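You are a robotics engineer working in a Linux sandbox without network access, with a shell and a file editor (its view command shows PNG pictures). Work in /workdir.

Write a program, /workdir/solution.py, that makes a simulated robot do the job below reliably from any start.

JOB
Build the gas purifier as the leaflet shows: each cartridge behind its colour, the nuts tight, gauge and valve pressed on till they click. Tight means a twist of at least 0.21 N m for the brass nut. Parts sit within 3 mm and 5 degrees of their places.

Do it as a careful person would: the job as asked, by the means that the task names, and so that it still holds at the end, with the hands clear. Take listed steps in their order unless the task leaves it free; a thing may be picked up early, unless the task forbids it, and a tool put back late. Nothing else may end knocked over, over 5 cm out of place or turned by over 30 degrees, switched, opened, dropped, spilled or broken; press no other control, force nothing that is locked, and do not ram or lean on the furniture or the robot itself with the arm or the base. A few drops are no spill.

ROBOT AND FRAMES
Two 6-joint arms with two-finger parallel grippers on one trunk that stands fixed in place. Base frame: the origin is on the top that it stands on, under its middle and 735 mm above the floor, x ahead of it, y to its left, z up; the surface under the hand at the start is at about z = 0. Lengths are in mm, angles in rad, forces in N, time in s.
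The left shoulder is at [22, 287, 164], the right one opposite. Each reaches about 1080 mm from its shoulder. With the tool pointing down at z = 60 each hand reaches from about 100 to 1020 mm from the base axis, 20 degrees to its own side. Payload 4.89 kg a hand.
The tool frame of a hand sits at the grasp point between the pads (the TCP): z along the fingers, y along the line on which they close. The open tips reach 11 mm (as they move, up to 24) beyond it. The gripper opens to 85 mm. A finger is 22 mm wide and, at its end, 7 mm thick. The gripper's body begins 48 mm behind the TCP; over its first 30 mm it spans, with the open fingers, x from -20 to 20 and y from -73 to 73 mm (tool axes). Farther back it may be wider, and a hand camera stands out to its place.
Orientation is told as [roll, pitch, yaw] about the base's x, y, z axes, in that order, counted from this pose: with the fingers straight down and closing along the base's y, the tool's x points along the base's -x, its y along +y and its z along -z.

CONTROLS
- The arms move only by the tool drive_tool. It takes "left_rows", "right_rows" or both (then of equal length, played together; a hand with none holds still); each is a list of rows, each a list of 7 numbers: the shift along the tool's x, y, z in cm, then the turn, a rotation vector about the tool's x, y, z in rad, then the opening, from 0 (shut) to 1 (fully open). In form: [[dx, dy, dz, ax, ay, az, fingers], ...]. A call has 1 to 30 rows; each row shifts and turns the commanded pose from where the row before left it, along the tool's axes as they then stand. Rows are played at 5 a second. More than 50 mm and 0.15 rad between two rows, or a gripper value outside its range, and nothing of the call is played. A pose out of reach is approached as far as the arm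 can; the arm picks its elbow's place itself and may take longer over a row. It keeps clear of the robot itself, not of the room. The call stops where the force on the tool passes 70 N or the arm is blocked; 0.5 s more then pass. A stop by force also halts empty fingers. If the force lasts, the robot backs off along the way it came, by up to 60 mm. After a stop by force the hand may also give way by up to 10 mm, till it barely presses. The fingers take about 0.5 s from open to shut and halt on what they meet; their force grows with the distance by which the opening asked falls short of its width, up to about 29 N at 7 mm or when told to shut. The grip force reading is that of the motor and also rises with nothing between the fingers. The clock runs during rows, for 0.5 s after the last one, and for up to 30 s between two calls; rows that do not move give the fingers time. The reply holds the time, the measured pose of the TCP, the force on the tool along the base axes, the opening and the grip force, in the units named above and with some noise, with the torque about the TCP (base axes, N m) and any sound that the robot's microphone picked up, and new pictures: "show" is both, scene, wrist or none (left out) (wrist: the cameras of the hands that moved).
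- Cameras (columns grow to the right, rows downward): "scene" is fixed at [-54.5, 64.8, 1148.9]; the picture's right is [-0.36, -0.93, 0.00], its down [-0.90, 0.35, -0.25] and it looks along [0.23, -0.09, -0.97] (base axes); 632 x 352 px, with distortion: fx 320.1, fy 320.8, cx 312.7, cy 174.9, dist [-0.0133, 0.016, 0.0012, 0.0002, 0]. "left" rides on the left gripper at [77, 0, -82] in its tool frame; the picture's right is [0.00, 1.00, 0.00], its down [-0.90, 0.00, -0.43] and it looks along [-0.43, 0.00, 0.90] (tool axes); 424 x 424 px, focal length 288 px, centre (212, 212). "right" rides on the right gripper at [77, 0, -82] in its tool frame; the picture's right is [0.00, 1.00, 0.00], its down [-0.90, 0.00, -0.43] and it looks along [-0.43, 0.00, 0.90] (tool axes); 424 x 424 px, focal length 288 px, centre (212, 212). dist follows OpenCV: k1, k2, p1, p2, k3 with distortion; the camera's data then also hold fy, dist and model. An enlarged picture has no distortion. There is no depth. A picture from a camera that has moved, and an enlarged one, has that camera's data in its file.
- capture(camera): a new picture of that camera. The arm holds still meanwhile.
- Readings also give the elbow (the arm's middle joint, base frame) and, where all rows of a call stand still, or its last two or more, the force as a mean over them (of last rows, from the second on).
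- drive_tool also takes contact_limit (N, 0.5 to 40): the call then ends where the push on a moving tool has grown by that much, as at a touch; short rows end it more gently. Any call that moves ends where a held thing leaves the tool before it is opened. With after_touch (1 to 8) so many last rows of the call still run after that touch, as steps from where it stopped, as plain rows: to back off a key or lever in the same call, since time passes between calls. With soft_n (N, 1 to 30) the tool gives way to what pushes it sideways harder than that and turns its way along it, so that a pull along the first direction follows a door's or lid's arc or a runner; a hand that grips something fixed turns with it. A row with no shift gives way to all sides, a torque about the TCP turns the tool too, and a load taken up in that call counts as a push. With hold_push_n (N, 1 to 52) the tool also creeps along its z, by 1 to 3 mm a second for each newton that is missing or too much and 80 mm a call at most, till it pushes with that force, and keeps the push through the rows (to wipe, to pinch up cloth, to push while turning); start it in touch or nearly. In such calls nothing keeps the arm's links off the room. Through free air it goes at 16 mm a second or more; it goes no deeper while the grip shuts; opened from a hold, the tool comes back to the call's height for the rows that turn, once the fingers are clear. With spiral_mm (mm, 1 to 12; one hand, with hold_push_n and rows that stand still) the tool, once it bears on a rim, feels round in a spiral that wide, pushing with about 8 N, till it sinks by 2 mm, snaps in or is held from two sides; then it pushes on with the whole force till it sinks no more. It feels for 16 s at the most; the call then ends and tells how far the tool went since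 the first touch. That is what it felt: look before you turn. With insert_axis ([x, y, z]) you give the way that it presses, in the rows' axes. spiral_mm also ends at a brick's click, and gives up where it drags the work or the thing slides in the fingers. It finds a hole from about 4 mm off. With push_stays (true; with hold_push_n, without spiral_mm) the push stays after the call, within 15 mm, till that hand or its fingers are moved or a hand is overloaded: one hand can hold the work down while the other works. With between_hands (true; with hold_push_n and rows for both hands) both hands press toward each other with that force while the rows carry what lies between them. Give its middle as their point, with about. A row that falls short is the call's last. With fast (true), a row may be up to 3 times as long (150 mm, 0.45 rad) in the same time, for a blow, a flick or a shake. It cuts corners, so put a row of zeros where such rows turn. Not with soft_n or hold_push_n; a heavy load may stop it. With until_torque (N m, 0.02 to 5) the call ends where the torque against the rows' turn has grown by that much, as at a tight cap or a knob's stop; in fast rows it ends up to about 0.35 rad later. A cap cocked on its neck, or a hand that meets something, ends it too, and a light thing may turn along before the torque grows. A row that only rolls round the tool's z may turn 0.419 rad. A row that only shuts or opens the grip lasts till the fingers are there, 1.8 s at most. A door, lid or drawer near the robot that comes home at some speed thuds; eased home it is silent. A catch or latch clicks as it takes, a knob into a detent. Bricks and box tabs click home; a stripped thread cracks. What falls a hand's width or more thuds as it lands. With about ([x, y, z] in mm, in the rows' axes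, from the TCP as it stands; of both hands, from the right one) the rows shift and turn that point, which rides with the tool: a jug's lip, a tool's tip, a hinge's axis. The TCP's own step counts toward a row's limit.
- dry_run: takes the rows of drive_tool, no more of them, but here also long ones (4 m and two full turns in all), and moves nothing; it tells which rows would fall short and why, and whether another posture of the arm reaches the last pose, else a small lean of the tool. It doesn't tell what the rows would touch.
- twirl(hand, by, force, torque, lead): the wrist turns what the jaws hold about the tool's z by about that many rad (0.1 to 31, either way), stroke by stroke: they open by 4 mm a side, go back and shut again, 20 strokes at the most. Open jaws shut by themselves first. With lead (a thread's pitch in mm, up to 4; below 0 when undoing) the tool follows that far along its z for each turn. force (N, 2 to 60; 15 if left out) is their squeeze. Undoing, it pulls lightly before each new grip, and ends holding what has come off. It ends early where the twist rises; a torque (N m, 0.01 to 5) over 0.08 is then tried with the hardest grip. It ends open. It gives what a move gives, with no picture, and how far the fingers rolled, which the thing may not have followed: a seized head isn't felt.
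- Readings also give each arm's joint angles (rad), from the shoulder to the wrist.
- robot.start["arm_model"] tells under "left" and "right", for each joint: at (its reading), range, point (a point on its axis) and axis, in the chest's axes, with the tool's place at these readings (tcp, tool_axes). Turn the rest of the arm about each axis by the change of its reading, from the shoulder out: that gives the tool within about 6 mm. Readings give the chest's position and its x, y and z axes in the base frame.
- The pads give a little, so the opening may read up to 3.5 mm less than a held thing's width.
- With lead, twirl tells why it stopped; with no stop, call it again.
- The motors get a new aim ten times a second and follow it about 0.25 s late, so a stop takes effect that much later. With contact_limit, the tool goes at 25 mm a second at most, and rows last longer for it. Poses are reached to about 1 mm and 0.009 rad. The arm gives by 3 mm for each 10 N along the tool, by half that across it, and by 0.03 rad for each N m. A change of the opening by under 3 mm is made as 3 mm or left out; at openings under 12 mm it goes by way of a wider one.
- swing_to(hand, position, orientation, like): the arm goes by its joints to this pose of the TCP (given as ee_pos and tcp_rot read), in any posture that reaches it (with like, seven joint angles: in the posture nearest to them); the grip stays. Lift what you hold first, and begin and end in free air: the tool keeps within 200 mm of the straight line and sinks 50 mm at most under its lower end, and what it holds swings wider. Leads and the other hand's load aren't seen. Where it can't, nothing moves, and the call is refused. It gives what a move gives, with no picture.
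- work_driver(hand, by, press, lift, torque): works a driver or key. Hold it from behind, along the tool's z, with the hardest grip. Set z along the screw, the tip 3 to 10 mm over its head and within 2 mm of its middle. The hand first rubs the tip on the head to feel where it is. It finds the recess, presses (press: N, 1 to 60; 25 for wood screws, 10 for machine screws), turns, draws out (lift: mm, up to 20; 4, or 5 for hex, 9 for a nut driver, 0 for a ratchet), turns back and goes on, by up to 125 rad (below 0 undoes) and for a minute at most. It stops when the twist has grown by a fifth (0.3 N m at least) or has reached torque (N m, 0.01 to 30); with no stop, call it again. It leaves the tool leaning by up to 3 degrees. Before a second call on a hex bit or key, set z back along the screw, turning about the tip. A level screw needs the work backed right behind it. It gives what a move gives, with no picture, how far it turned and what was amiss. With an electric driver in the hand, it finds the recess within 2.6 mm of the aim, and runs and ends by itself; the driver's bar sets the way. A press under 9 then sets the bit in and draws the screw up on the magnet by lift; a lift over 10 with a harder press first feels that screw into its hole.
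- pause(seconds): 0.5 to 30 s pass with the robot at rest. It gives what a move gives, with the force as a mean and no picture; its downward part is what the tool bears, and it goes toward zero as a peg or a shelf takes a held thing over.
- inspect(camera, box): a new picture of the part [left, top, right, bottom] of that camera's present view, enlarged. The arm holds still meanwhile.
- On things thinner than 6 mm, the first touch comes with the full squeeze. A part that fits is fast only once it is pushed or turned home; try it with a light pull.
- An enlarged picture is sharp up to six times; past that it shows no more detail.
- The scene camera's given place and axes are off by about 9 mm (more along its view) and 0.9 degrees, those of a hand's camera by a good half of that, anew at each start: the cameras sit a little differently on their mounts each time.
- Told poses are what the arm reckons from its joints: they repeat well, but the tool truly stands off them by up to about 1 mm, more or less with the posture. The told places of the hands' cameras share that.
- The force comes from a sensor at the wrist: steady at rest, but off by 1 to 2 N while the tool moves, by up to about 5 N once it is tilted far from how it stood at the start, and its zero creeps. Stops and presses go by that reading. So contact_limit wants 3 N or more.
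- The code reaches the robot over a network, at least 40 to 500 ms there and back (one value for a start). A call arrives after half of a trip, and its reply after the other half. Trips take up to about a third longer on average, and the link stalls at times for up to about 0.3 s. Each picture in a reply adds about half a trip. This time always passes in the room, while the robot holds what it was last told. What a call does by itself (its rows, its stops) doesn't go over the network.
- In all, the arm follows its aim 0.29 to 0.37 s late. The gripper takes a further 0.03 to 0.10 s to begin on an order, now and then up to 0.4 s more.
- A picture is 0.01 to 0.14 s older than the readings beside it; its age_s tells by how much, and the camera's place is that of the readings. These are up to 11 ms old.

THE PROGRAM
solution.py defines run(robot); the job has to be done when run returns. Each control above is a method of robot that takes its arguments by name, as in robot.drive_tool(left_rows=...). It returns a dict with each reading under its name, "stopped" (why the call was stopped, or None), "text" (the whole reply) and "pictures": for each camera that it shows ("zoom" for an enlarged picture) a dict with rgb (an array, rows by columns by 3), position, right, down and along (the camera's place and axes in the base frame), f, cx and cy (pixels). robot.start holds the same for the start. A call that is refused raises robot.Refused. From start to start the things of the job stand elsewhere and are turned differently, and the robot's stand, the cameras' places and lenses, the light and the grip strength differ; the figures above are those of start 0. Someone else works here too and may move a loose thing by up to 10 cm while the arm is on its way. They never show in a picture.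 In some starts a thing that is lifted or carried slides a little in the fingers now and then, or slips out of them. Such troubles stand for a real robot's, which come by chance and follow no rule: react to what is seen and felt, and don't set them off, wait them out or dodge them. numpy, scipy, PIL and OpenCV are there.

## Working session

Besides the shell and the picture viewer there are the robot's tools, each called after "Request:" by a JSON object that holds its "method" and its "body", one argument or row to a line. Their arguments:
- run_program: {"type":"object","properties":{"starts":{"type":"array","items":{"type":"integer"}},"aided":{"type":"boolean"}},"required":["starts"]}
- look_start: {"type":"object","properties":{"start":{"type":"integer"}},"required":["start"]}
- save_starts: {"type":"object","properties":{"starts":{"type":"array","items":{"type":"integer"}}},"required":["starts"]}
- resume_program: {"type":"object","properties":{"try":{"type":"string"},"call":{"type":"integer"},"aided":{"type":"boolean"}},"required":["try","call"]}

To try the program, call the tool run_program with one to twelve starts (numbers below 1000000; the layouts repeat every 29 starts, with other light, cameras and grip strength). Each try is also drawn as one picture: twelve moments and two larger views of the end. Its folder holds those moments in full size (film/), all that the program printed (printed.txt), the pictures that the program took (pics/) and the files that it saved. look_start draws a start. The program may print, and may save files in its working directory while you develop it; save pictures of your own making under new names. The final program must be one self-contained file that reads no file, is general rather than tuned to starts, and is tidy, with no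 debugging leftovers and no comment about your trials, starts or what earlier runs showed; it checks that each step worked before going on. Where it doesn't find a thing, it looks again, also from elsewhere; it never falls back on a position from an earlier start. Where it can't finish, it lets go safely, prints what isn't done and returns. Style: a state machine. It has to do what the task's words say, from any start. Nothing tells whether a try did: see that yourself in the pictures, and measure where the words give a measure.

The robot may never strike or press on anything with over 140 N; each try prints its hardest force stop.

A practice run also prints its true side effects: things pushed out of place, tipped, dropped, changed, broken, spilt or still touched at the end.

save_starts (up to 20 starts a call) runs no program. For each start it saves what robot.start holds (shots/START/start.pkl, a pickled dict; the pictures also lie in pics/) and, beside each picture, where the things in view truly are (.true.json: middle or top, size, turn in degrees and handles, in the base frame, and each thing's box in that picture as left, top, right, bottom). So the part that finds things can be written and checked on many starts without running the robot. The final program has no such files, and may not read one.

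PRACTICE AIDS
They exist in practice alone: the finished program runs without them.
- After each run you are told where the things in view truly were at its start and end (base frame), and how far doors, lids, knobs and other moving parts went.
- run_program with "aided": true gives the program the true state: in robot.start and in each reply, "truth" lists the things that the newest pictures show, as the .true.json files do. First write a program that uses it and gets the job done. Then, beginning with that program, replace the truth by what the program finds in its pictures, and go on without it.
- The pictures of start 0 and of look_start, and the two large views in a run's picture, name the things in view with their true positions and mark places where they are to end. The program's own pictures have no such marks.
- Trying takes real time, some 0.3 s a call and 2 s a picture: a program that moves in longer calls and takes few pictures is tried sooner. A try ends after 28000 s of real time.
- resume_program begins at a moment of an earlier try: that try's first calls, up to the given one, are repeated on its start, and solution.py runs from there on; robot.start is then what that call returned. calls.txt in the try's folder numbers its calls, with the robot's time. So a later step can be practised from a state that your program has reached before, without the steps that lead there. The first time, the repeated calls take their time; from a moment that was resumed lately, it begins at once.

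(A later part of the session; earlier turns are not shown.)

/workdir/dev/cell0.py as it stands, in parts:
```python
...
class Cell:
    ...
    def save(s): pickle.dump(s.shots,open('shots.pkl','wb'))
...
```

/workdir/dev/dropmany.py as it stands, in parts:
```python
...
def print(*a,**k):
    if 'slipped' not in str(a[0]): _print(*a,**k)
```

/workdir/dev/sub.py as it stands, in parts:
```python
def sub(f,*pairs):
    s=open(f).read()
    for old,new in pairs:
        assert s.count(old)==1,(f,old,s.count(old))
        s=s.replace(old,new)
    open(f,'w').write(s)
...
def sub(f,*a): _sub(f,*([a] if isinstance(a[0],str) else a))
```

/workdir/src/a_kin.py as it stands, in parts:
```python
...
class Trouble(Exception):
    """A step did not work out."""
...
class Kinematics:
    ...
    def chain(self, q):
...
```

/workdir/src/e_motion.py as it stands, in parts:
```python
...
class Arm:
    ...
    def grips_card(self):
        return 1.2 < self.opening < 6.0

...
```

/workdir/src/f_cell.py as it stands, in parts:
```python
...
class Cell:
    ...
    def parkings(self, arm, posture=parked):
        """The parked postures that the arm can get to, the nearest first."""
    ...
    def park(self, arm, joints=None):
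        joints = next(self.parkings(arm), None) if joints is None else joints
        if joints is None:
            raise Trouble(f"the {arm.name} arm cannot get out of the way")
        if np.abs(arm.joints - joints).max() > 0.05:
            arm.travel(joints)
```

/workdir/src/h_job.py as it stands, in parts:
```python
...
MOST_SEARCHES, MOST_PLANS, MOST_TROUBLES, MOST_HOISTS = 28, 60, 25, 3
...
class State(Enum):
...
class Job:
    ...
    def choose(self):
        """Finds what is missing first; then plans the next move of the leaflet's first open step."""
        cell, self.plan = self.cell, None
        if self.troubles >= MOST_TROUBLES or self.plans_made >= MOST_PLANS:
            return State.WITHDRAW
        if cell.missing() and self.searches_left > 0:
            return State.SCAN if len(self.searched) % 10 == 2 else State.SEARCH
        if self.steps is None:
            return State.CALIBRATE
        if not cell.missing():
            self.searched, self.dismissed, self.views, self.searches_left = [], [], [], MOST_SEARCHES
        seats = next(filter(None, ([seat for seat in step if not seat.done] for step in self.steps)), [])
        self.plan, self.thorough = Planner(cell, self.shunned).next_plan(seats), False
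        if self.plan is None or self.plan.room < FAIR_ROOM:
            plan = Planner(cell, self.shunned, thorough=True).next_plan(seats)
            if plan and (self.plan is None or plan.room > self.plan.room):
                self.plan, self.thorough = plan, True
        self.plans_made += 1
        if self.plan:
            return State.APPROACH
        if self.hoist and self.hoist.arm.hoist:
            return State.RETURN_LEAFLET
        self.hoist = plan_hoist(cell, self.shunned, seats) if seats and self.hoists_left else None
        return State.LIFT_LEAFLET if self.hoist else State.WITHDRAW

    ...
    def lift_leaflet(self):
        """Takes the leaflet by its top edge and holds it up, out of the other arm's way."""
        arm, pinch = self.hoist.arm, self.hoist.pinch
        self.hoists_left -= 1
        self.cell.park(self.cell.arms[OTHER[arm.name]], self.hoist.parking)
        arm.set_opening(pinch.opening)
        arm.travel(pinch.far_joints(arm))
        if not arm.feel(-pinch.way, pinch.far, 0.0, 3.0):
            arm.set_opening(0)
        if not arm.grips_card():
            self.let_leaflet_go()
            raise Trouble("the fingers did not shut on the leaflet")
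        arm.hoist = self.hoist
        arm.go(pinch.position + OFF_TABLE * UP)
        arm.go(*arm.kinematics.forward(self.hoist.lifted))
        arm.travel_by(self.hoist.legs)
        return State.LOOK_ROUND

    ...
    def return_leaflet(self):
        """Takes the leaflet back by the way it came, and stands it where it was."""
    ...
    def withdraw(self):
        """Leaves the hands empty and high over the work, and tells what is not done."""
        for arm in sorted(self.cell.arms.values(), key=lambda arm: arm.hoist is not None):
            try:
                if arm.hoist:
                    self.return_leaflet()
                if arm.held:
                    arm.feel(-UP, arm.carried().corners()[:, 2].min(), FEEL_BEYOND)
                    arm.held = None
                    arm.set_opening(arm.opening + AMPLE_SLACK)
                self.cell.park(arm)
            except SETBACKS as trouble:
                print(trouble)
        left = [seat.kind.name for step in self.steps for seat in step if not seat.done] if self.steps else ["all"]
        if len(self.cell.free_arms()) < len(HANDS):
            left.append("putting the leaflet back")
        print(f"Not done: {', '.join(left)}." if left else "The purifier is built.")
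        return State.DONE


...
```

View /workdir/runs/043_start342/film.png

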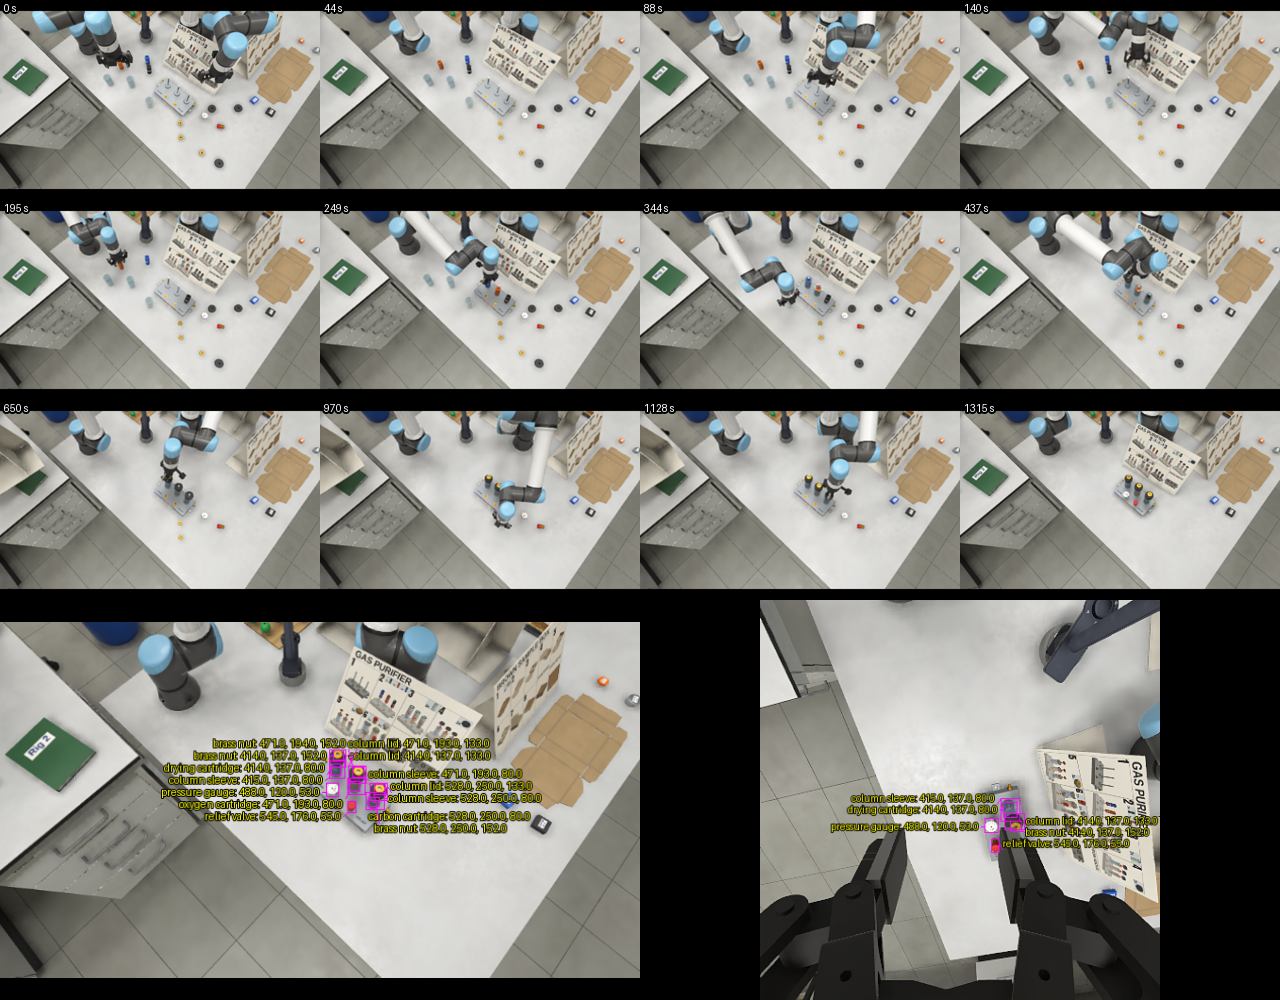

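```bash
cd /workdir && head -30 src/a_kin.py && cat dev/sub.py && python3 - <<'E'
exec(open('dev/sub.py').read())
sub('src/f_cell.py',
("        joints = next(self.parkings(arm), None) if joints is None else joints\n",
 "        if joints is None:\n            joints = next(chain(self.parkings(arm), self.parkings(arm, reclined)), None)\n"))
sub('src/h_job.py',
("""        if self.troubles >= MOST_TROUBLES or self.plans_made >= MOST_PLANS:
            return State.WITHDRAW
""","""        leaflet_dropped = any(arm.hoist and not arm.grips_card() for arm in cell.arms.values())
        if leaflet_dropped or self.troubles >= MOST_TROUBLES or self.plans_made >= MOST_PLANS:
            return State.WITHDRAW
"""),
("""        if not arm.grips_card():
            arm.hoist, self.troubles = None, MOST_TROUBLES
            raise Trouble("the leaflet slipped out of the fingers")
        self.cell.park(self""","        self.cell.park(self"),
("""                if arm.hoist:
                    self.return_leaflet()""","""                if arm.hoist and arm.grips_card():
                    self.return_leaflet()"""))
E
grep -n "itertools" src/*.py
```

```text
"""Builds the gas purifier: cartridges, sleeves, lids, nuts, then gauge and valve."""
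from contextlib import contextmanager
from dataclasses import dataclass
from enum import Enum, auto
from itertools import islice, permutations, product
from operator import itemgetter

import cv2
import numpy as np
from scipy import ndimage
from scipy.spatial import ConvexHull
from scipy.spatial.transform import Rotation

# Lengths are in mm, angles in rad and forces in N, in the base frame unless told otherwise.

HANDS = ("left", "right")
OTHER = {"left": "right", "right": "left"}
UP = np.array([0.0, 0.0, 1.0])


class Trouble(Exception):
    """A step did not work out."""


# A fit or a plan that has too little to work on is a setback like any other.
SETBACKS = (Trouble, ArithmeticError, LookupError, ValueError, cv2.error)


# ---------------------------------------------------------------- geometry

def sub(f,*pairs):
    s=open(f).read()
    for old,new in pairs:
        assert s.count(old)==1,(f,old,s.count(old))
        s=s.replace(old,new)
    open(f,'w').write(s)
def between(f,a,b,new):
    s=open(f).read();assert s.count(a)==1,(f,a,s.count(a));i=s.index(a);j=s.index(b,i+1) if b else len(s)
    open(f,'w').write(s[:i]+new+s[j:])
_sub=sub
def sub(f,*a): _sub(f,*([a] if isinstance(a[0],str) else a))
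src/a_kin.py:5:from itertools import islice, permutations, product
```

```bash
cd /workdir && sed -i 's/^from itertools import islice/from itertools import chain, islice/' src/a_kin.py && python3 dev/lint.py | grep -v __init__; rm -rf /tmp/src_bak_6; cp -r src /tmp/src_bak_6; cat src/*.py > solution.py && python3 -m py_compile solution.py && wc -l solution.py && grep -n -i -E "truth|open\(|pickle|start [0-9]|trial|debug|TODO|layout" solution.py; md5sum solution.py
```

```text
DUP [] 2850 lines
2849 solution.py
1512:        trials = [(OVER_PARTS + hang + more, None) for more in (0, 35, 70, 120, 190, 280, 380)] + [(0.0, None)]
1519:                trials.append((random.choice([0.0, 330.0, 420.0]), via))
1521:        for height, via in trials:
4c24711e79edce7ebf3f5ca085bf7b1e  solution.py
```

```bash
cd /workdir && sed -i 's/\btrials\b/crossings/g' src/e_motion.py && python3 dev/lint.py | grep -v __init__; awk 'length>120{print FILENAME": "FNR}' src/*.py; sed -n '/def route(self/,/return best/p' src/e_motion.py | grep -n crossings; cat src/*.py > solution.py && python3 -m py_compile solution.py; md5sum solution.py
```

```text
DUP [] 2850 lines
10:        crossings = [(OVER_PARTS + hang + more, None) for more in (0, 35, 70, 120, 190, 280, 380)] + [(0.0, None)]
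17:                crossings.append((random.choice([0.0, 330.0, 420.0]), via))
19:        for height, via in crossings:
a059a7b827922182ff38c36c3160e59e  solution.py
```

Request:
{"method": "run_program", "body": {
  "starts": [400,401,402,403,404,405,406,407,408,409]
}}

```text
start 400: the program ran to its end; ended at 1361 s after 525 calls; force stops 0; side effects: none; picture: runs/044_start400/film.png
truly, at the start (base frame, mm): drying cartridge middle [220.0, 6.0, 42.0], turned 22.0 degrees; column sleeve middle [368.0, -251.0, 50.0], turned -8.0 degrees; column lid middle [578.0, 412.0, 11.0], turned 152.0 degrees; oxygen cartridge middle [250.0, -179.0, 42.0], turned -82.0 degrees; column sleeve middle [534.0, 13.0, 50.0], turned 102.0 degrees; column lid middle [582.0, 581.0, 11.0], turned 39.0 degrees; carbon cartridge middle [292.0, 17.0, 42.0], turned 77.0 degrees; column sleeve middle [388.0, -104.0, 50.0], turned 82.0 degrees; column lid middle [908.0, 406.0, 11.0], turned 32.0 degrees; brass nut middle [663.0, 201.0, 9.0], turned 82.0 degrees; brass nut middle [751.0, 197.0, 9.0], turned -170.0 degrees; brass nut middle [847.0, 314.0, 9.0], turned 28.0 degrees; pressure gauge middle [625.0, 355.0, 18.0], turned 44.0 degrees; relief valve middle [695.0, 450.0, 14.0], turned 80.0 degrees; purifier leaflet middle [279.0, 334.0, 133.0], turned 53.0 degrees
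truly, at the end (base frame, mm): drying cartridge middle [415.0, 137.0, 80.0], turned 21.0 degrees; column sleeve middle [414.0, 137.0, 80.0], turned 36.0 degrees; column lid middle [414.0, 137.0, 133.0], turned -89.0 degrees; oxygen cartridge middle [470.0, 194.0, 80.0], turned -67.0 degrees; column sleeve middle [528.0, 251.0, 80.0], turned 117.0 degrees; column lid middle [527.0, 250.0, 133.0], turned 9.0 degrees; carbon cartridge middle [528.0, 250.0, 80.0], turned 77.0 degrees; column sleeve middle [471.0, 193.0, 80.0], turned 97.0 degrees; column lid middle [471.0, 194.0, 133.0], turned 31.0 degrees; brass nut middle [528.0, 250.0, 152.0], turned 72.0 degrees; brass nut middle [471.0, 194.0, 152.0], turned 150.0 degrees; brass nut middle [414.0, 137.0, 152.0], turned -50.0 degrees; pressure gauge middle [488.0, 120.0, 53.0], turned 163.0 degrees; relief valve middle [544.0, 177.0, 55.0], turned 122.0 degrees
The purifier is built.

start 401: the program ran to its end; ended at 1360 s after 553 calls; force stops 0; side effects: none; picture: runs/044_start401/film.png
truly, at the start (base frame, mm): drying cartridge middle [179.0, 80.0, 42.0], turned -75.0 degrees; column sleeve middle [312.0, 190.0, 50.0], turned 31.0 degrees; column lid middle [355.0, -458.0, 11.0], turned -3.0 degrees; oxygen cartridge middle [92.0, 167.0, 42.0], turned -118.0 degrees; column sleeve middle [357.0, 1.0, 50.0], turned 102.0 degrees; column lid middle [328.0, -223.0, 11.0], turned 77.0 degrees; carbon cartridge middle [82.0, -179.0, 42.0], turned -103.0 degrees; column sleeve middle [245.0, -2.0, 50.0], turned -146.0 degrees; column lid middle [368.0, -328.0, 11.0], turned -84.0 degrees; brass nut middle [291.0, -395.0, 9.0], turned -121.0 degrees; brass nut middle [215.0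, -424.0, 9.0], turned -99.0 degrees; brass nut middle [164.0, -522.0, 9.0], turned -79.0 degrees; pressure gauge middle [453.0, -387.0, 18.0], turned -91.0 degrees; relief valve middle [363.0, -528.0, 20.0], turned -111.0 degrees; purifier leaflet middle [531.0, -115.0, 133.0], turned -86.0 degrees
truly, at the end (base frame, mm): drying cartridge middle [254.0, -141.0, 80.0], turned -104.0 degrees; column sleeve middle [254.0, -140.0, 80.0], turned 16.0 degrees; column lid middle [254.0, -300.0, 133.0], turned 102.0 degrees; oxygen cartridge middle [254.0, -220.0, 80.0], turned -163.0 degrees; column sleeve middle [254.0, -301.0, 80.0], turned 117.0 degrees; column lid middle [254.0, -140.0, 133.0], turned -58.0 degrees; carbon cartridge middle [254.0, -301.0, 80.0], turned -163.0 degrees; column sleeve middle [254.0, -220.0, 80.0], turned -145.0 degrees; column lid middle [254.0, -220.0, 133.0], turned -54.0 degrees; brass nut middle [254.0, -300.0, 152.0], turned -58.0 degrees; brass nut middle [254.0, -140.0, 152.0], turned -121.0 degrees; brass nut middle [254.0, -220.0, 152.0], turned -60.0 degrees; pressure gauge middle [190.0, -180.0, 53.0], turned -9.0 degrees; relief valve middle [190.0, -260.0, 55.0], turned 69.0 degrees
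truly, parts that move: brown sample box lid flap turns from 90 (shut) to 0 (open) degrees: 0 at the start, 0 to 0 on the way, 0 at the end; brown sample box right lid wing turns from 90 (shut) to 0 (open) degrees: 0 at the start, 0 to 0 on the way, 0 at the end
The purifier is built.

start 402: the program ran to its end; ended at 1374 s after 557 calls; force stops 0; side effects: none; picture: runs/044_start402/film.png
truly, at the start (base frame, mm): drying cartridge middle [345.0, 135.0, 42.0], turned -52.0 degrees; column sleeve middle [85.0, 175.0, 50.0], turned 69.0 degrees; column lid middle [118.0, -92.0, 11.0], turned 72.0 degrees; oxygen cartridge middle [324.0, 286.0, 42.0], turned 137.0 degrees; column sleeve middle [154.0, 8.0, 50.0], turned -149.0 degrees; column lid middle [46.0, -252.0, 11.0], turned -32.0 degrees; carbon cartridge middle [280.0, 209.0, 42.0], turned -105.0 degrees; column sleeve middle [156.0, 153.0, 50.0], turned 93.0 degrees; column lid middle [485.0, -452.0, 11.0], turned -31.0 degrees; brass nut middle [173.0, -236.0, 9.0], turned -63.0 degrees; brass nut middle [226.0, -321.0, 9.0], turned -139.0 degrees; brass nut middle [225.0, -423.0, 9.0], turned -122.0 degrees; pressure gauge middle [323.0, -327.0, 18.0], turned -70.0 degrees; relief valve middle [467.0, -320.0, 20.0], turned -71.0 degrees; purifier leaflet middle [566.0, -20.0, 133.0], turned -94.0 degrees
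truly, at the end (base frame, mm): drying cartridge middle [304.0, 9.0, 80.0], turned -68.0 degrees; column sleeve middle [304.0, -150.0, 80.0], turned 38.0 degrees; column lid middle [304.0, 9.0, 133.0], turned 69.0 degrees; oxygen cartridge middle [303.0, -70.0, 80.0], turned 107.0 degrees; column sleeve middle [304.0, -69.0, 80.0], turned -119.0 degrees; column lid middle [304.0, -70.0, 133.0], turned -47.0 degrees; carbon cartridge middle [304.0, -150.0, 80.0], turned -166.0 degrees; column sleeve middle [304.0, 10.0, 80.0], turned 122.0 degrees; column lid middle [304.0, -150.0, 133.0], turned 44.0 degrees; brass nut middle [304.0, -70.0, 152.0], turned -101.0 degrees; brass nut middle [304.0, -150.0, 152.0], turned 172.0 degrees; brass nut middle [304.0, 10.0, 152.0], turned -113.0 degrees; pressure gauge middle [240.0, -30.0, 53.0], turned -69.0 degrees; relief valve middle [241.0, -110.0, 55.0], turned -56.0 degrees
The purifier is built.

start 403: the program ran to its end; ended at 1425 s after 560 calls; force stops 0; side effects: none; picture: runs/044_start403/film.png
truly, at the start (base frame, mm): drying cartridge middle [171.0, 172.0, 42.0], turned 155.0 degrees; column sleeve middle [418.0, 221.0, 50.0], turned -92.0 degrees; column lid middle [455.0, -475.0, 11.0], turned 53.0 degrees; column sleeve middle [181.0, 71.0, 50.0], turned 118.0 degrees; column lid middle [410.0, -352.0, 11.0], turned 90.0 degrees; carbon cartridge middle [291.0, 192.0, 42.0], turned 166.0 degrees; column sleeve middle [413.0, 398.0, 50.0], turned -61.0 degrees; column lid middle [154.0, -186.0, 11.0], turned -102.0 degrees; brass nut middle [290.0, -206.0, 9.0], turned 17.0 degrees; brass nut middle [228.0, -281.0, 9.0], turned 92.0 degrees; brass nut middle [155.0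, -337.0, 9.0], turned -123.0 degrees; pressure gauge middle [303.0, -264.0, 18.0], turned -82.0 degrees; relief valve middle [333.0, -371.0, 14.0], turned -101.0 degrees; purifier leaflet middle [577.0, -131.0, 133.0], turned -90.0 degrees; strontium ball middle [580.0, 675.0, 27.0], turned 180.0 degrees
truly, at the end (base frame, mm): drying cartridge middle [304.0, 59.0, 80.0], turned 140.0 degrees; column sleeve middle [303.0, 60.0, 80.0], turned -92.0 degrees; column lid middle [304.0, -20.0, 133.0], turned 128.0 degrees; oxygen cartridge middle [304.0, -21.0, 80.0], turned -19.0 degrees; column sleeve middle [304.0, -100.0, 80.0], turned 103.0 degrees; column lid middle [304.0, 61.0, 133.0], turned 165.0 degrees; carbon cartridge middle [305.0, -100.0, 80.0], turned 137.0 degrees; column sleeve middle [305.0, -20.0, 80.0], turned 44.0 degrees; column lid middle [304.0, -100.0, 133.0], turned -87.0 degrees; brass nut middle [304.0, 60.0, 152.0], turned -58.0 degrees; brass nut middle [304.0, -100.0, 152.0], turned 59.0 degrees; brass nut middle [304.0, -20.0, 152.0], turned -40.0 degrees; pressure gauge middle [240.0, 20.0, 53.0], turned -82.0 degrees; relief valve middle [241.0, -60.0, 55.0], turned 148.0 degrees
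The purifier is built.

start 404: the program ran to its end; ended at 1420 s after 567 calls; force stops 0; side effects: none; picture: runs/044_start404/film.png
truly, at the start (base frame, mm): drying cartridge middle [230.0, 233.0, 42.0], turned -109.0 degrees; column sleeve middle [211.0, 402.0, 50.0], turned -21.0 degrees; column lid middle [402.0, -122.0, 11.0], turned -18.0 degrees; oxygen cartridge middle [347.0, 282.0, 42.0], turned -108.0 degrees; column sleeve middle [415.0, -5.0, 50.0], turned 168.0 degrees; column lid middle [226.0, -260.0, 11.0], turned -161.0 degrees; carbon cartridge middle [124.0, 70.0, 42.0], turned -56.0 degrees; column sleeve middle [364.0, 100.0, 50.0], turned -153.0 degrees; column lid middle [311.0, -489.0, 11.0], turned -108.0 degrees; brass nut middle [113.0, -219.0, 9.0], turned 18.0 degrees; brass nut middle [294.0, -275.0, 9.0], turned -75.0 degrees; brass nut middle [183.0, -359.0, 9.0], turned 55.0 degrees; pressure gauge middle [432.0, -311.0, 18.0], turned -74.0 degrees; relief valve middle [414.0, -389.0, 14.0], turned 176.0 degrees; purifier leaflet middle [583.0, 9.0, 133.0], turned -91.0 degrees; pellet case middle [620.0, -470.0, 9.0], turned -8.0 degrees
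truly, at the end (base frame, mm): drying cartridge middle [304.0, 10.0, 80.0], turned -139.0 degrees; column sleeve middle [305.0, -70.0, 80.0], turned 100.0 degrees; column lid middle [303.0, 9.0, 133.0], turned -139.0 degrees; oxygen cartridge middle [304.0, -71.0, 80.0], turned -144.0 degrees; column sleeve middle [304.0, -150.0, 80.0], turned -178.0 degrees; column lid middle [304.0, -150.0, 133.0], turned -132.0 degrees; carbon cartridge middle [305.0, -150.0, 80.0], turned -101.0 degrees; column sleeve middle [304.0, 10.0, 80.0], turned -142.0 degrees; column lid middle [304.0, -70.0, 133.0], turned 0.0 degrees; brass nut middle [304.0, -70.0, 152.0], turned -41.0 degrees; brass nut middle [304.0, 10.0, 152.0], turned -118.0 degrees; brass nut middle [304.0, -150.0, 152.0], turned -29.0 degrees; pressure gauge middle [240.0, -30.0, 53.0], turned -74.0 degrees; relief valve middle [240.0, -110.0, 55.0], turned -101.0 degrees
truly, parts that move: brown sample box lid flap turns from 90 (shut) to 0 (open) degrees: 0 at the start, 0 to 0 on the way, 0 at the end
The purifier is built.

start 405: the program ran to its end; ended at 1258 s after 524 calls; force stops 0; side effects: none; picture: runs/044_start405/film.png
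truly, at the start (base frame, mm): drying cartridge middle [327.0, 151.0, 42.0], turned 120.0 degrees; column sleeve middle [165.0, -178.0, 50.0], turned -88.0 degrees; column lid middle [191.0, -377.0, 11.0], turned 178.0 degrees; oxygen cartridge middle [290.0, 274.0, 42.0], turned -92.0 degrees; column sleeve middle [87.0, 183.0, 50.0], turned -6.0 degrees; column lid middle [108.0, -301.0, 11.0], turned -155.0 degrees; carbon cartridge middle [129.0, -43.0, 42.0], turned 41.0 degrees; column sleeve middle [152.0, 273.0, 50.0], turned 118.0 degrees; column lid middle [362.0, -553.0, 11.0], turned -60.0 degrees; brass nut middle [234.0, -317.0, 9.0], turned -101.0 degrees; brass nut middle [377.0, -296.0, 9.0], turned 42.0 degrees; brass nut middle [236.0, -485.0, 9.0], turned -115.0 degrees; pressure gauge middle [323.0, -359.0, 18.0], turned -63.0 degrees; relief valve middle [398.0, -435.0, 20.0], turned -90.0 degrees; purifier leaflet middle [578.0, -166.0, 133.0], turned -95.0 degrees
truly, at the end (base frame, mm): drying cartridge middle [304.0, -40.0, 80.0], turned 105.0 degrees; column sleeve middle [303.0, -40.0, 80.0], turned -87.0 degrees; column lid middle [304.0, -40.0, 133.0], turned 177.0 degrees; oxygen cartridge middle [305.0, -120.0, 80.0], turned -77.0 degrees; column sleeve middle [305.0, -200.0, 80.0], turned -36.0 degrees; column lid middle [305.0, -200.0, 133.0], turned 7.0 degrees; carbon cartridge middle [304.0, -199.0, 80.0], turned 11.0 degrees; column sleeve middle [304.0, -119.0, 80.0], turned 43.0 degrees; column lid middle [304.0, -120.0, 133.0], turned 46.0 degrees; brass nut middle [304.0, -200.0, 152.0], turned -147.0 degrees; brass nut middle [304.0, -40.0, 152.0], turned 44.0 degrees; brass nut middle [304.0, -120.0, 152.0],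 turned -124.0 degrees; pressure gauge middle [240.0, -80.0, 53.0], turned -47.0 degrees; relief valve middle [241.0, -160.0, 55.0], turned -61.0 degrees
truly, parts that move: brown sample box lid flap turns from 90 (shut) to 0 (open) degrees: 0 at the start, 0 to 0 on the way, 0 at the end; brown sample box right lid wing turns from 90 (shut) to 0 (open) degrees: 0 at the start, 0 to 0 on the way, 0 at the end
The purifier is built.

start 406: the program ran to its end; ended at 1395 s after 566 calls; force stops 0; side effects: none; picture: runs/044_start406/film.png
truly, at the start (base frame, mm): drying cartridge middle [266.0, 184.0, 42.0], turned -132.0 degrees; column sleeve middle [516.0, 293.0, 50.0], turned 25.0 degrees; column lid middle [433.0, -536.0, 11.0], turned 67.0 degrees; oxygen cartridge middle [121.0, 237.0, 42.0], turned -73.0 degrees; column sleeve middle [77.0, 89.0, 50.0], turned -27.0 degrees; column lid middle [277.0, -545.0, 11.0], turned 103.0 degrees; carbon cartridge middle [182.0, 70.0, 42.0], turned -54.0 degrees; column sleeve middle [340.0, 82.0, 50.0], turned -40.0 degrees; brass nut middle [237.0, -331.0, 9.0], turned 163.0 degrees; brass nut middle [219.0, -415.0, 9.0], turned -115.0 degrees; pressure gauge middle [410.0, -311.0, 18.0], turned 53.0 degrees; relief valve middle [296.0, -439.0, 14.0], turned -75.0 degrees; purifier leaflet middle [593.0, -102.0, 133.0], turned -90.0 degrees; pellet case middle [620.0, -520.0, 9.0], turned -8.0 degrees
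truly, at the end (base frame, mm): drying cartridge middle [304.0, -41.0, 80.0], turned -147.0 degrees; column sleeve middle [305.0, -120.0, 80.0], turned 39.0 degrees; column lid middle [304.0, -40.0, 133.0], turned 112.0 degrees; oxygen cartridge middle [305.0, -120.0, 80.0], turned -163.0 degrees; column sleeve middle [304.0, -200.0, 80.0], turned -57.0 degrees; column lid middle [304.0, -200.0, 133.0], turned -167.0 degrees; carbon cartridge middle [304.0, -199.0, 80.0], turned -99.0 degrees; column sleeve middle [304.0, -41.0, 80.0], turned -39.0 degrees; column lid middle [305.0, -120.0, 133.0], turned -95.0 degrees; brass nut middle [304.0, -120.0, 152.0], turned 137.0 degrees; brass nut middle [304.0, -200.0, 152.0], turned 127.0 degrees; brass nut middle [304.0, -40.0, 152.0], turned -79.0 degrees; pressure gauge middle [240.0, -80.0, 53.0], turned 53.0 degrees; relief valve middle [241.0, -160.0, 55.0], turned -105.0 degrees
truly, parts that move: brown sample box lid flap turns from 90 (shut) to 0 (open) degrees: 0 at the start, 0 to 0 on the way, 0 at the end; brown sample box lid turns from 90 (shut) to 0 (open) degrees: 0 at the start, 0 to 0 on the way, 0 at the end
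The purifier is built.

start 407: the program ran to its end; ended at 1475 s after 620 calls; force stops 0; side effects: none; picture: runs/044_start407/film.png
truly, at the start (base frame, mm): column sleeve middle [405.0, -104.0, 50.0], turned -95.0 degrees; column lid middle [127.0, -64.0, 11.0], turned 28.0 degrees; column sleeve middle [525.0, 332.0, 50.0], turned -111.0 degrees; column lid middle [264.0, -376.0, 11.0], turned 81.0 degrees; carbon cartridge middle [353.0, 241.0, 42.0], turned -98.0 degrees; column sleeve middle [170.0, 199.0, 50.0], turned 58.0 degrees; column lid middle [142.0, -157.0, 11.0], turned 178.0 degrees; brass nut middle [270.0, -184.0, 9.0], turned 167.0 degrees; brass nut middle [301.0, -277.0, 9.0], turned -60.0 degrees; brass nut middle [156.0, -294.0, 9.0], turned -80.0 degrees; pressure gauge middle [334.0, -194.0, 18.0], turned -154.0 degrees; relief valve middle [461.0, -259.0, 14.0], turned 92.0 degrees; purifier leaflet middle [580.0, 5.0, 133.0], turned -88.0 degrees; strontium ball middle [580.0, 725.0, 27.0], turned 180.0 degrees
truly, at the end (base frame, mm): drying cartridge middle [304.0, 110.0, 80.0], turned -159.0 degrees; column sleeve middle [305.0, -50.0, 80.0], turned -65.0 degrees; column lid middle [304.0, 110.0, 133.0], turned -2.0 degrees; oxygen cartridge middle [304.0, 31.0, 80.0], turned -132.0 degrees; column sleeve middle [304.0, 111.0, 80.0], turned 143.0 degrees; column lid middle [304.0, 30.0, 133.0], turned 156.0 degrees; carbon cartridge middle [303.0, -50.0, 80.0], turned -158.0 degrees; column sleeve middle [303.0, 30.0, 80.0], turned 13.0 degrees; column lid middle [304.0, -49.0, 133.0], turned -168.0 degrees; brass nut middle [304.0, 30.0, 152.0], turned 147.0 degrees; brass nut middle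 [304.0, 110.0, 152.0], turned -58.0 degrees; brass nut middle [304.0, -50.0, 152.0], turned -35.0 degrees; pressure gauge middle [240.0, 70.0, 53.0], turned -169.0 degrees; relief valve middle [240.0, -10.0, 55.0], turned 169.0 degrees
grasp: the brass nut slipped out of the fingers
carry: the brass nut slipped out of the fingers
The purifier is built.

start 408: the program ran to its end; ended at 1406 s after 584 calls; force stops 0; side effects: none; picture: runs/044_start408/film.png
truly, at the start (base frame, mm): drying cartridge middle [320.0, 140.0, 42.0], turned -15.0 degrees; column sleeve middle [416.0, 22.0, 50.0], turned -170.0 degrees; oxygen cartridge middle [271.0, 270.0, 42.0], turned 89.0 degrees; column lid middle [408.0, -58.0, 11.0], turned -157.0 degrees; column sleeve middle [392.0, 252.0, 50.0], turned -53.0 degrees; column lid middle [343.0, -504.0, 11.0], turned 63.0 degrees; brass nut middle [348.0, -236.0, 9.0], turned -102.0 degrees; brass nut middle [266.0, -328.0, 9.0], turned 50.0 degrees; brass nut middle [312.0, -418.0, 9.0], turned -100.0 degrees; pressure gauge middle [411.0, -290.0, 18.0], turned -92.0 degrees; relief valve middle [378.0, -399.0, 20.0], turned -75.0 degrees; purifier leaflet middle [566.0, -138.0, 133.0], turned -91.0 degrees; pellet case middle [620.0, -470.0, 9.0], turned -8.0 degrees
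truly, at the end (base frame, mm): drying cartridge middle [305.0, 10.0, 80.0], turned -30.0 degrees; column sleeve middle [304.0, -70.0, 80.0], turned -141.0 degrees; column lid middle [304.0, -70.0, 133.0], turned -148.0 degrees; oxygen cartridge middle [304.0, -70.0, 80.0], turned 59.0 degrees; column sleeve middle [304.0, -151.0, 80.0], turned 161.0 degrees; column lid middle [305.0, 10.0, 133.0], turned 98.0 degrees; carbon cartridge middle [303.0, -150.0, 80.0], turned -120.0 degrees; column sleeve middle [304.0, 10.0, 80.0], turned -69.0 degrees; column lid middle [304.0, -150.0, 133.0], turned -173.0 degrees; brass nut middle [304.0, 10.0, 152.0], turned 141.0 degrees; brass nut middle [304.0, -70.0, 152.0], turned 55.0 degrees; brass nut middle [304.0, -150.0, 152.0], turned -98.0 degrees; pressure gauge middle [240.0, -30.0, 53.0], turned -96.0 degrees; relief valve middle [240.0, -110.0, 55.0], turned -46.0 degrees
carry: the sleeve has shifted in the fingers
carry: the sleeve slipped out of the fingers
The purifier is built.

start 409: the program ran to its end; ended at 1290 s after 500 calls; force stops 0; side effects: none; picture: runs/044_start409/film.png
truly, at the start (base frame, mm): drying cartridge middle [350.0, 291.0, 42.0], turned -44.0 degrees; column sleeve middle [146.0, -48.0, 50.0], turned 124.0 degrees; column lid middle [397.0, -125.0, 11.0], turned 170.0 degrees; oxygen cartridge middle [293.0, 318.0, 42.0], turned -102.0 degrees; column sleeve middle [369.0, 179.0, 50.0], turned 75.0 degrees; column lid middle [118.0, -129.0, 11.0], turned -88.0 degrees; carbon cartridge middle [157.0, 122.0, 42.0], turned 64.0 degrees; column sleeve middle [347.0, 383.0, 50.0], turned -7.0 degrees; column lid middle [57.0, -256.0, 11.0], turned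 90.0 degrees; brass nut middle [223.0, -219.0, 9.0], turned -105.0 degrees; brass nut middle [339.0, -193.0, 9.0], turned -86.0 degrees; brass nut middle [325.0, -340.0, 9.0], turned -72.0 degrees; pressure gauge middle [317.0, -256.0, 18.0], turned -68.0 degrees; relief valve middle [399.0, -266.0, 20.0], turned -111.0 degrees; purifier leaflet middle [568.0, -131.0, 133.0], turned -83.0 degrees; pellet case middle [620.0, -420.0, 9.0], turned -8.0 degrees
truly, at the end (base frame, mm): drying cartridge middle [303.0, 59.0, 80.0], turned -59.0 degrees; column sleeve middle [303.0, 60.0, 80.0], turned -174.0 degrees; column lid middle [305.0, -20.0, 133.0], turned 64.0 degrees; oxygen cartridge middle [304.0, -19.0, 80.0], turned -57.0 degrees; column sleeve middle [304.0, -20.0, 80.0], turned 90.0 degrees; column lid middle [304.0, 60.0, 133.0], turned -89.0 degrees; carbon cartridge middle [305.0, -100.0, 80.0], turned 34.0 degrees; column sleeve middle [304.0, -100.0, 80.0], turned -22.0 degrees; column lid middle [304.0, -101.0, 133.0], turned 90.0 degrees; brass nut middle [304.0, 60.0, 152.0], turned -122.0 degrees; brass nut middle [304.0, -100.0, 152.0], turned 148.0 degrees; brass nut middle [304.0, -20.0, 152.0], turned -59.0 degrees; pressure gauge middle [240.0, 20.0, 53.0], turned -65.0 degrees; relief valve middle [241.0, -60.0, 55.0], turned -111.0 degrees
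grasp: the sleeve slipped out of the fingers
The purifier is built.
```

```bash
cd /workdir && ls runs/044_start400 runs/044_start400/film | head -40 && python3 - <<'E'
from PIL import Image, ImageDraw
import glob
ims=[]
for s in range(400,410):
    f=sorted(glob.glob(f'runs/044_start{s}/film/*'))
    print(s,len(f),f[-3:] if s==400 else '')
E
```

```text
runs/044_start400:
calls.txt
film
film.png
pics
printed.txt
solution.py

runs/044_start400/film:
00_0s.png
01_34s.png
02_108s.png
03_139s.png
04_204s.png
05_261s.png
06_367s.png
07_470s.png
08_694s.png
09_903s.png
10_1229s.png
11_1361s.png
400 12 ['runs/044_start400/film/09_903s.png', 'runs/044_start400/film/10_1229s.png', 'runs/044_start400/film/11_1361s.png']
401 12 
402 12 
403 12 
404 12 
405 12 
406 12 
407 12 
408 12 
409 12 
```

View /workdir/runs/044_start400/film.png

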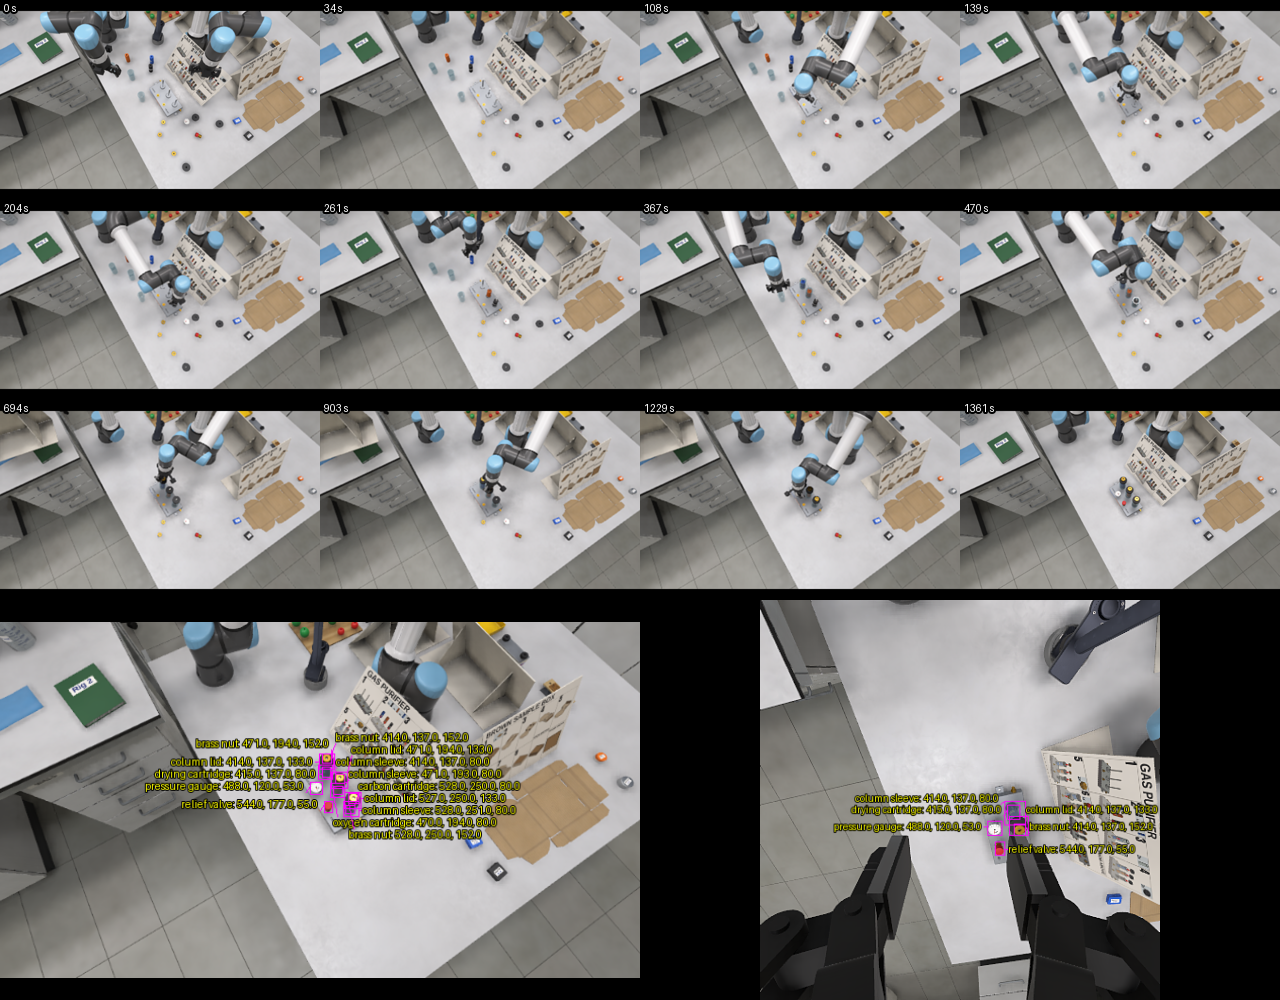

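```bash
cd /workdir && python3 - <<'E'
from PIL import Image, ImageDraw
import glob
W,H=474,264
out=Image.new('RGB',(W*3,H*3))
for k,s in enumerate(range(401,410)):
    im=Image.open(sorted(glob.glob(f'runs/044_start{s}/film/*'))[-1]).convert('RGB').resize((W,H),Image.LANCZOS)
    ImageDraw.Draw(im).text((4,4),str(s),fill=(255,0,0))
    out.paste(im,(W*(k%3),H*(k//3)))
out.save('v/ends044.png')
E
grep -n -i twirl runs/044_start401/calls.txt | head -8 | cut -c1-300; sed -n 1,5p runs/044_start401/calls.txt | cut -c1-300; wc -l runs/044_start401/printed.txt; cat runs/044_start401/printed.txt | head
```

```text
326:326 569.7 s twirl
330:330 634.5 s twirl
332:332 698.0 s twirl
334:334 722.9 s twirl
385:385 810.6 s twirl
387:387 873.2 s twirl
389:389 936.5 s twirl
391:391 961.6 s twirl
1 2.0 s drive_tool
2 2.1 s capture
3 3.8 s drive_tool
4 3.8 s capture
5 5.7 s drive_tool
1 runs/044_start401/printed.txt
The purifier is built.
```

View /workdir/v/ends044.png

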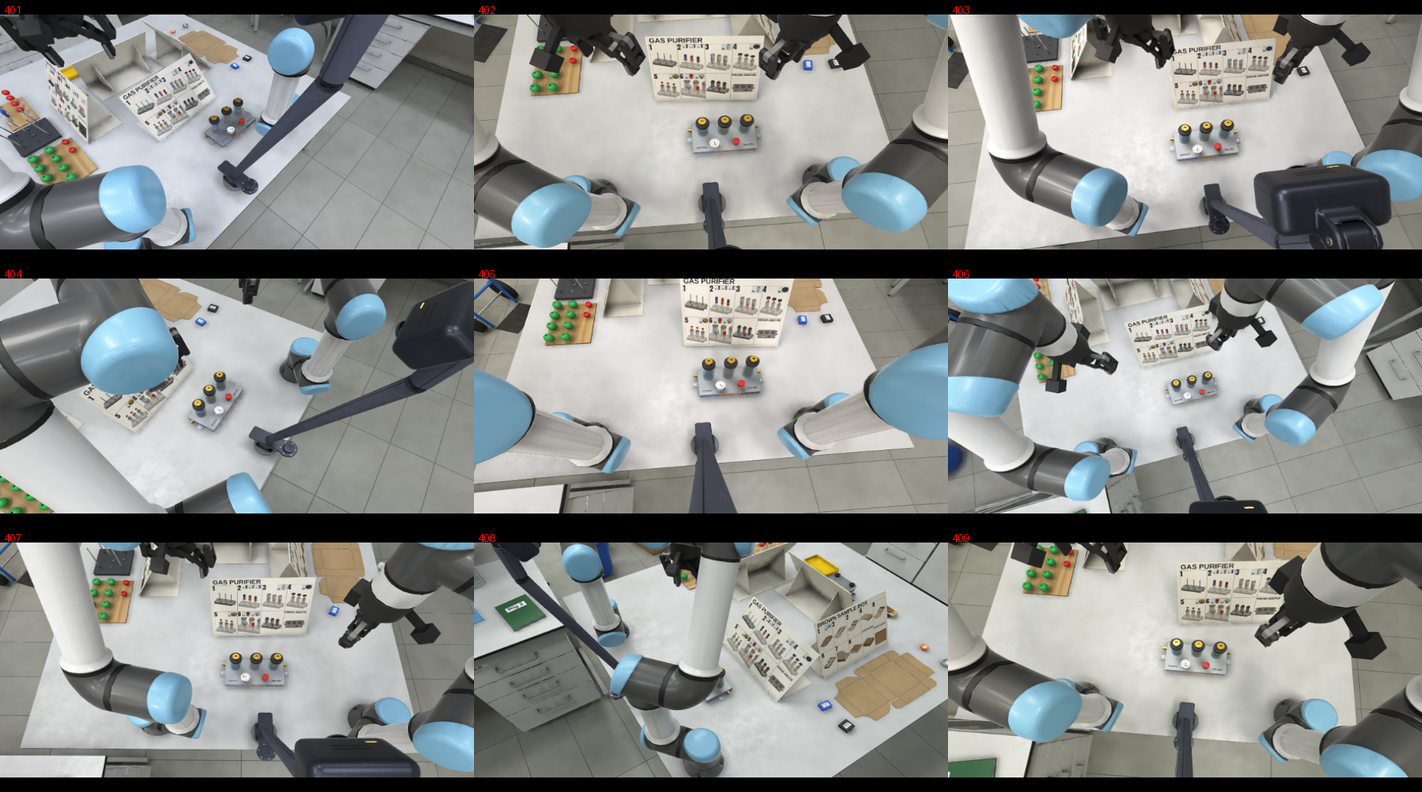

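```bash
cd /workdir; grep -h "twirl" runs/043_start237/log.txt | cut -c1-330 | head -5; grep -h -i "snap\|click" runs/043_start237/log.txt | cut -c1-300 | head -4
```

```text
     326 twirl 569.4  ['fingers rolled: 3.142', 'strokes: 3']
     328 twirl 630.8  ['fingers rolled: 15.708', 'strokes: 6']
     330 twirl 693.1  ['fingers rolled: 15.708', 'strokes: 6']
     334 twirl 720.8 the twist at the wrist rose to the torque asked for ['fingers rolled: 1.798', 'strokes: 3']
     383 twirl 812.1  ['fingers rolled: 3.142', 'strokes: 2']
     474 drive_tool 1250.4  ['heard: snap']
     510 drive_tool 1295.3  ['heard: snap']
```

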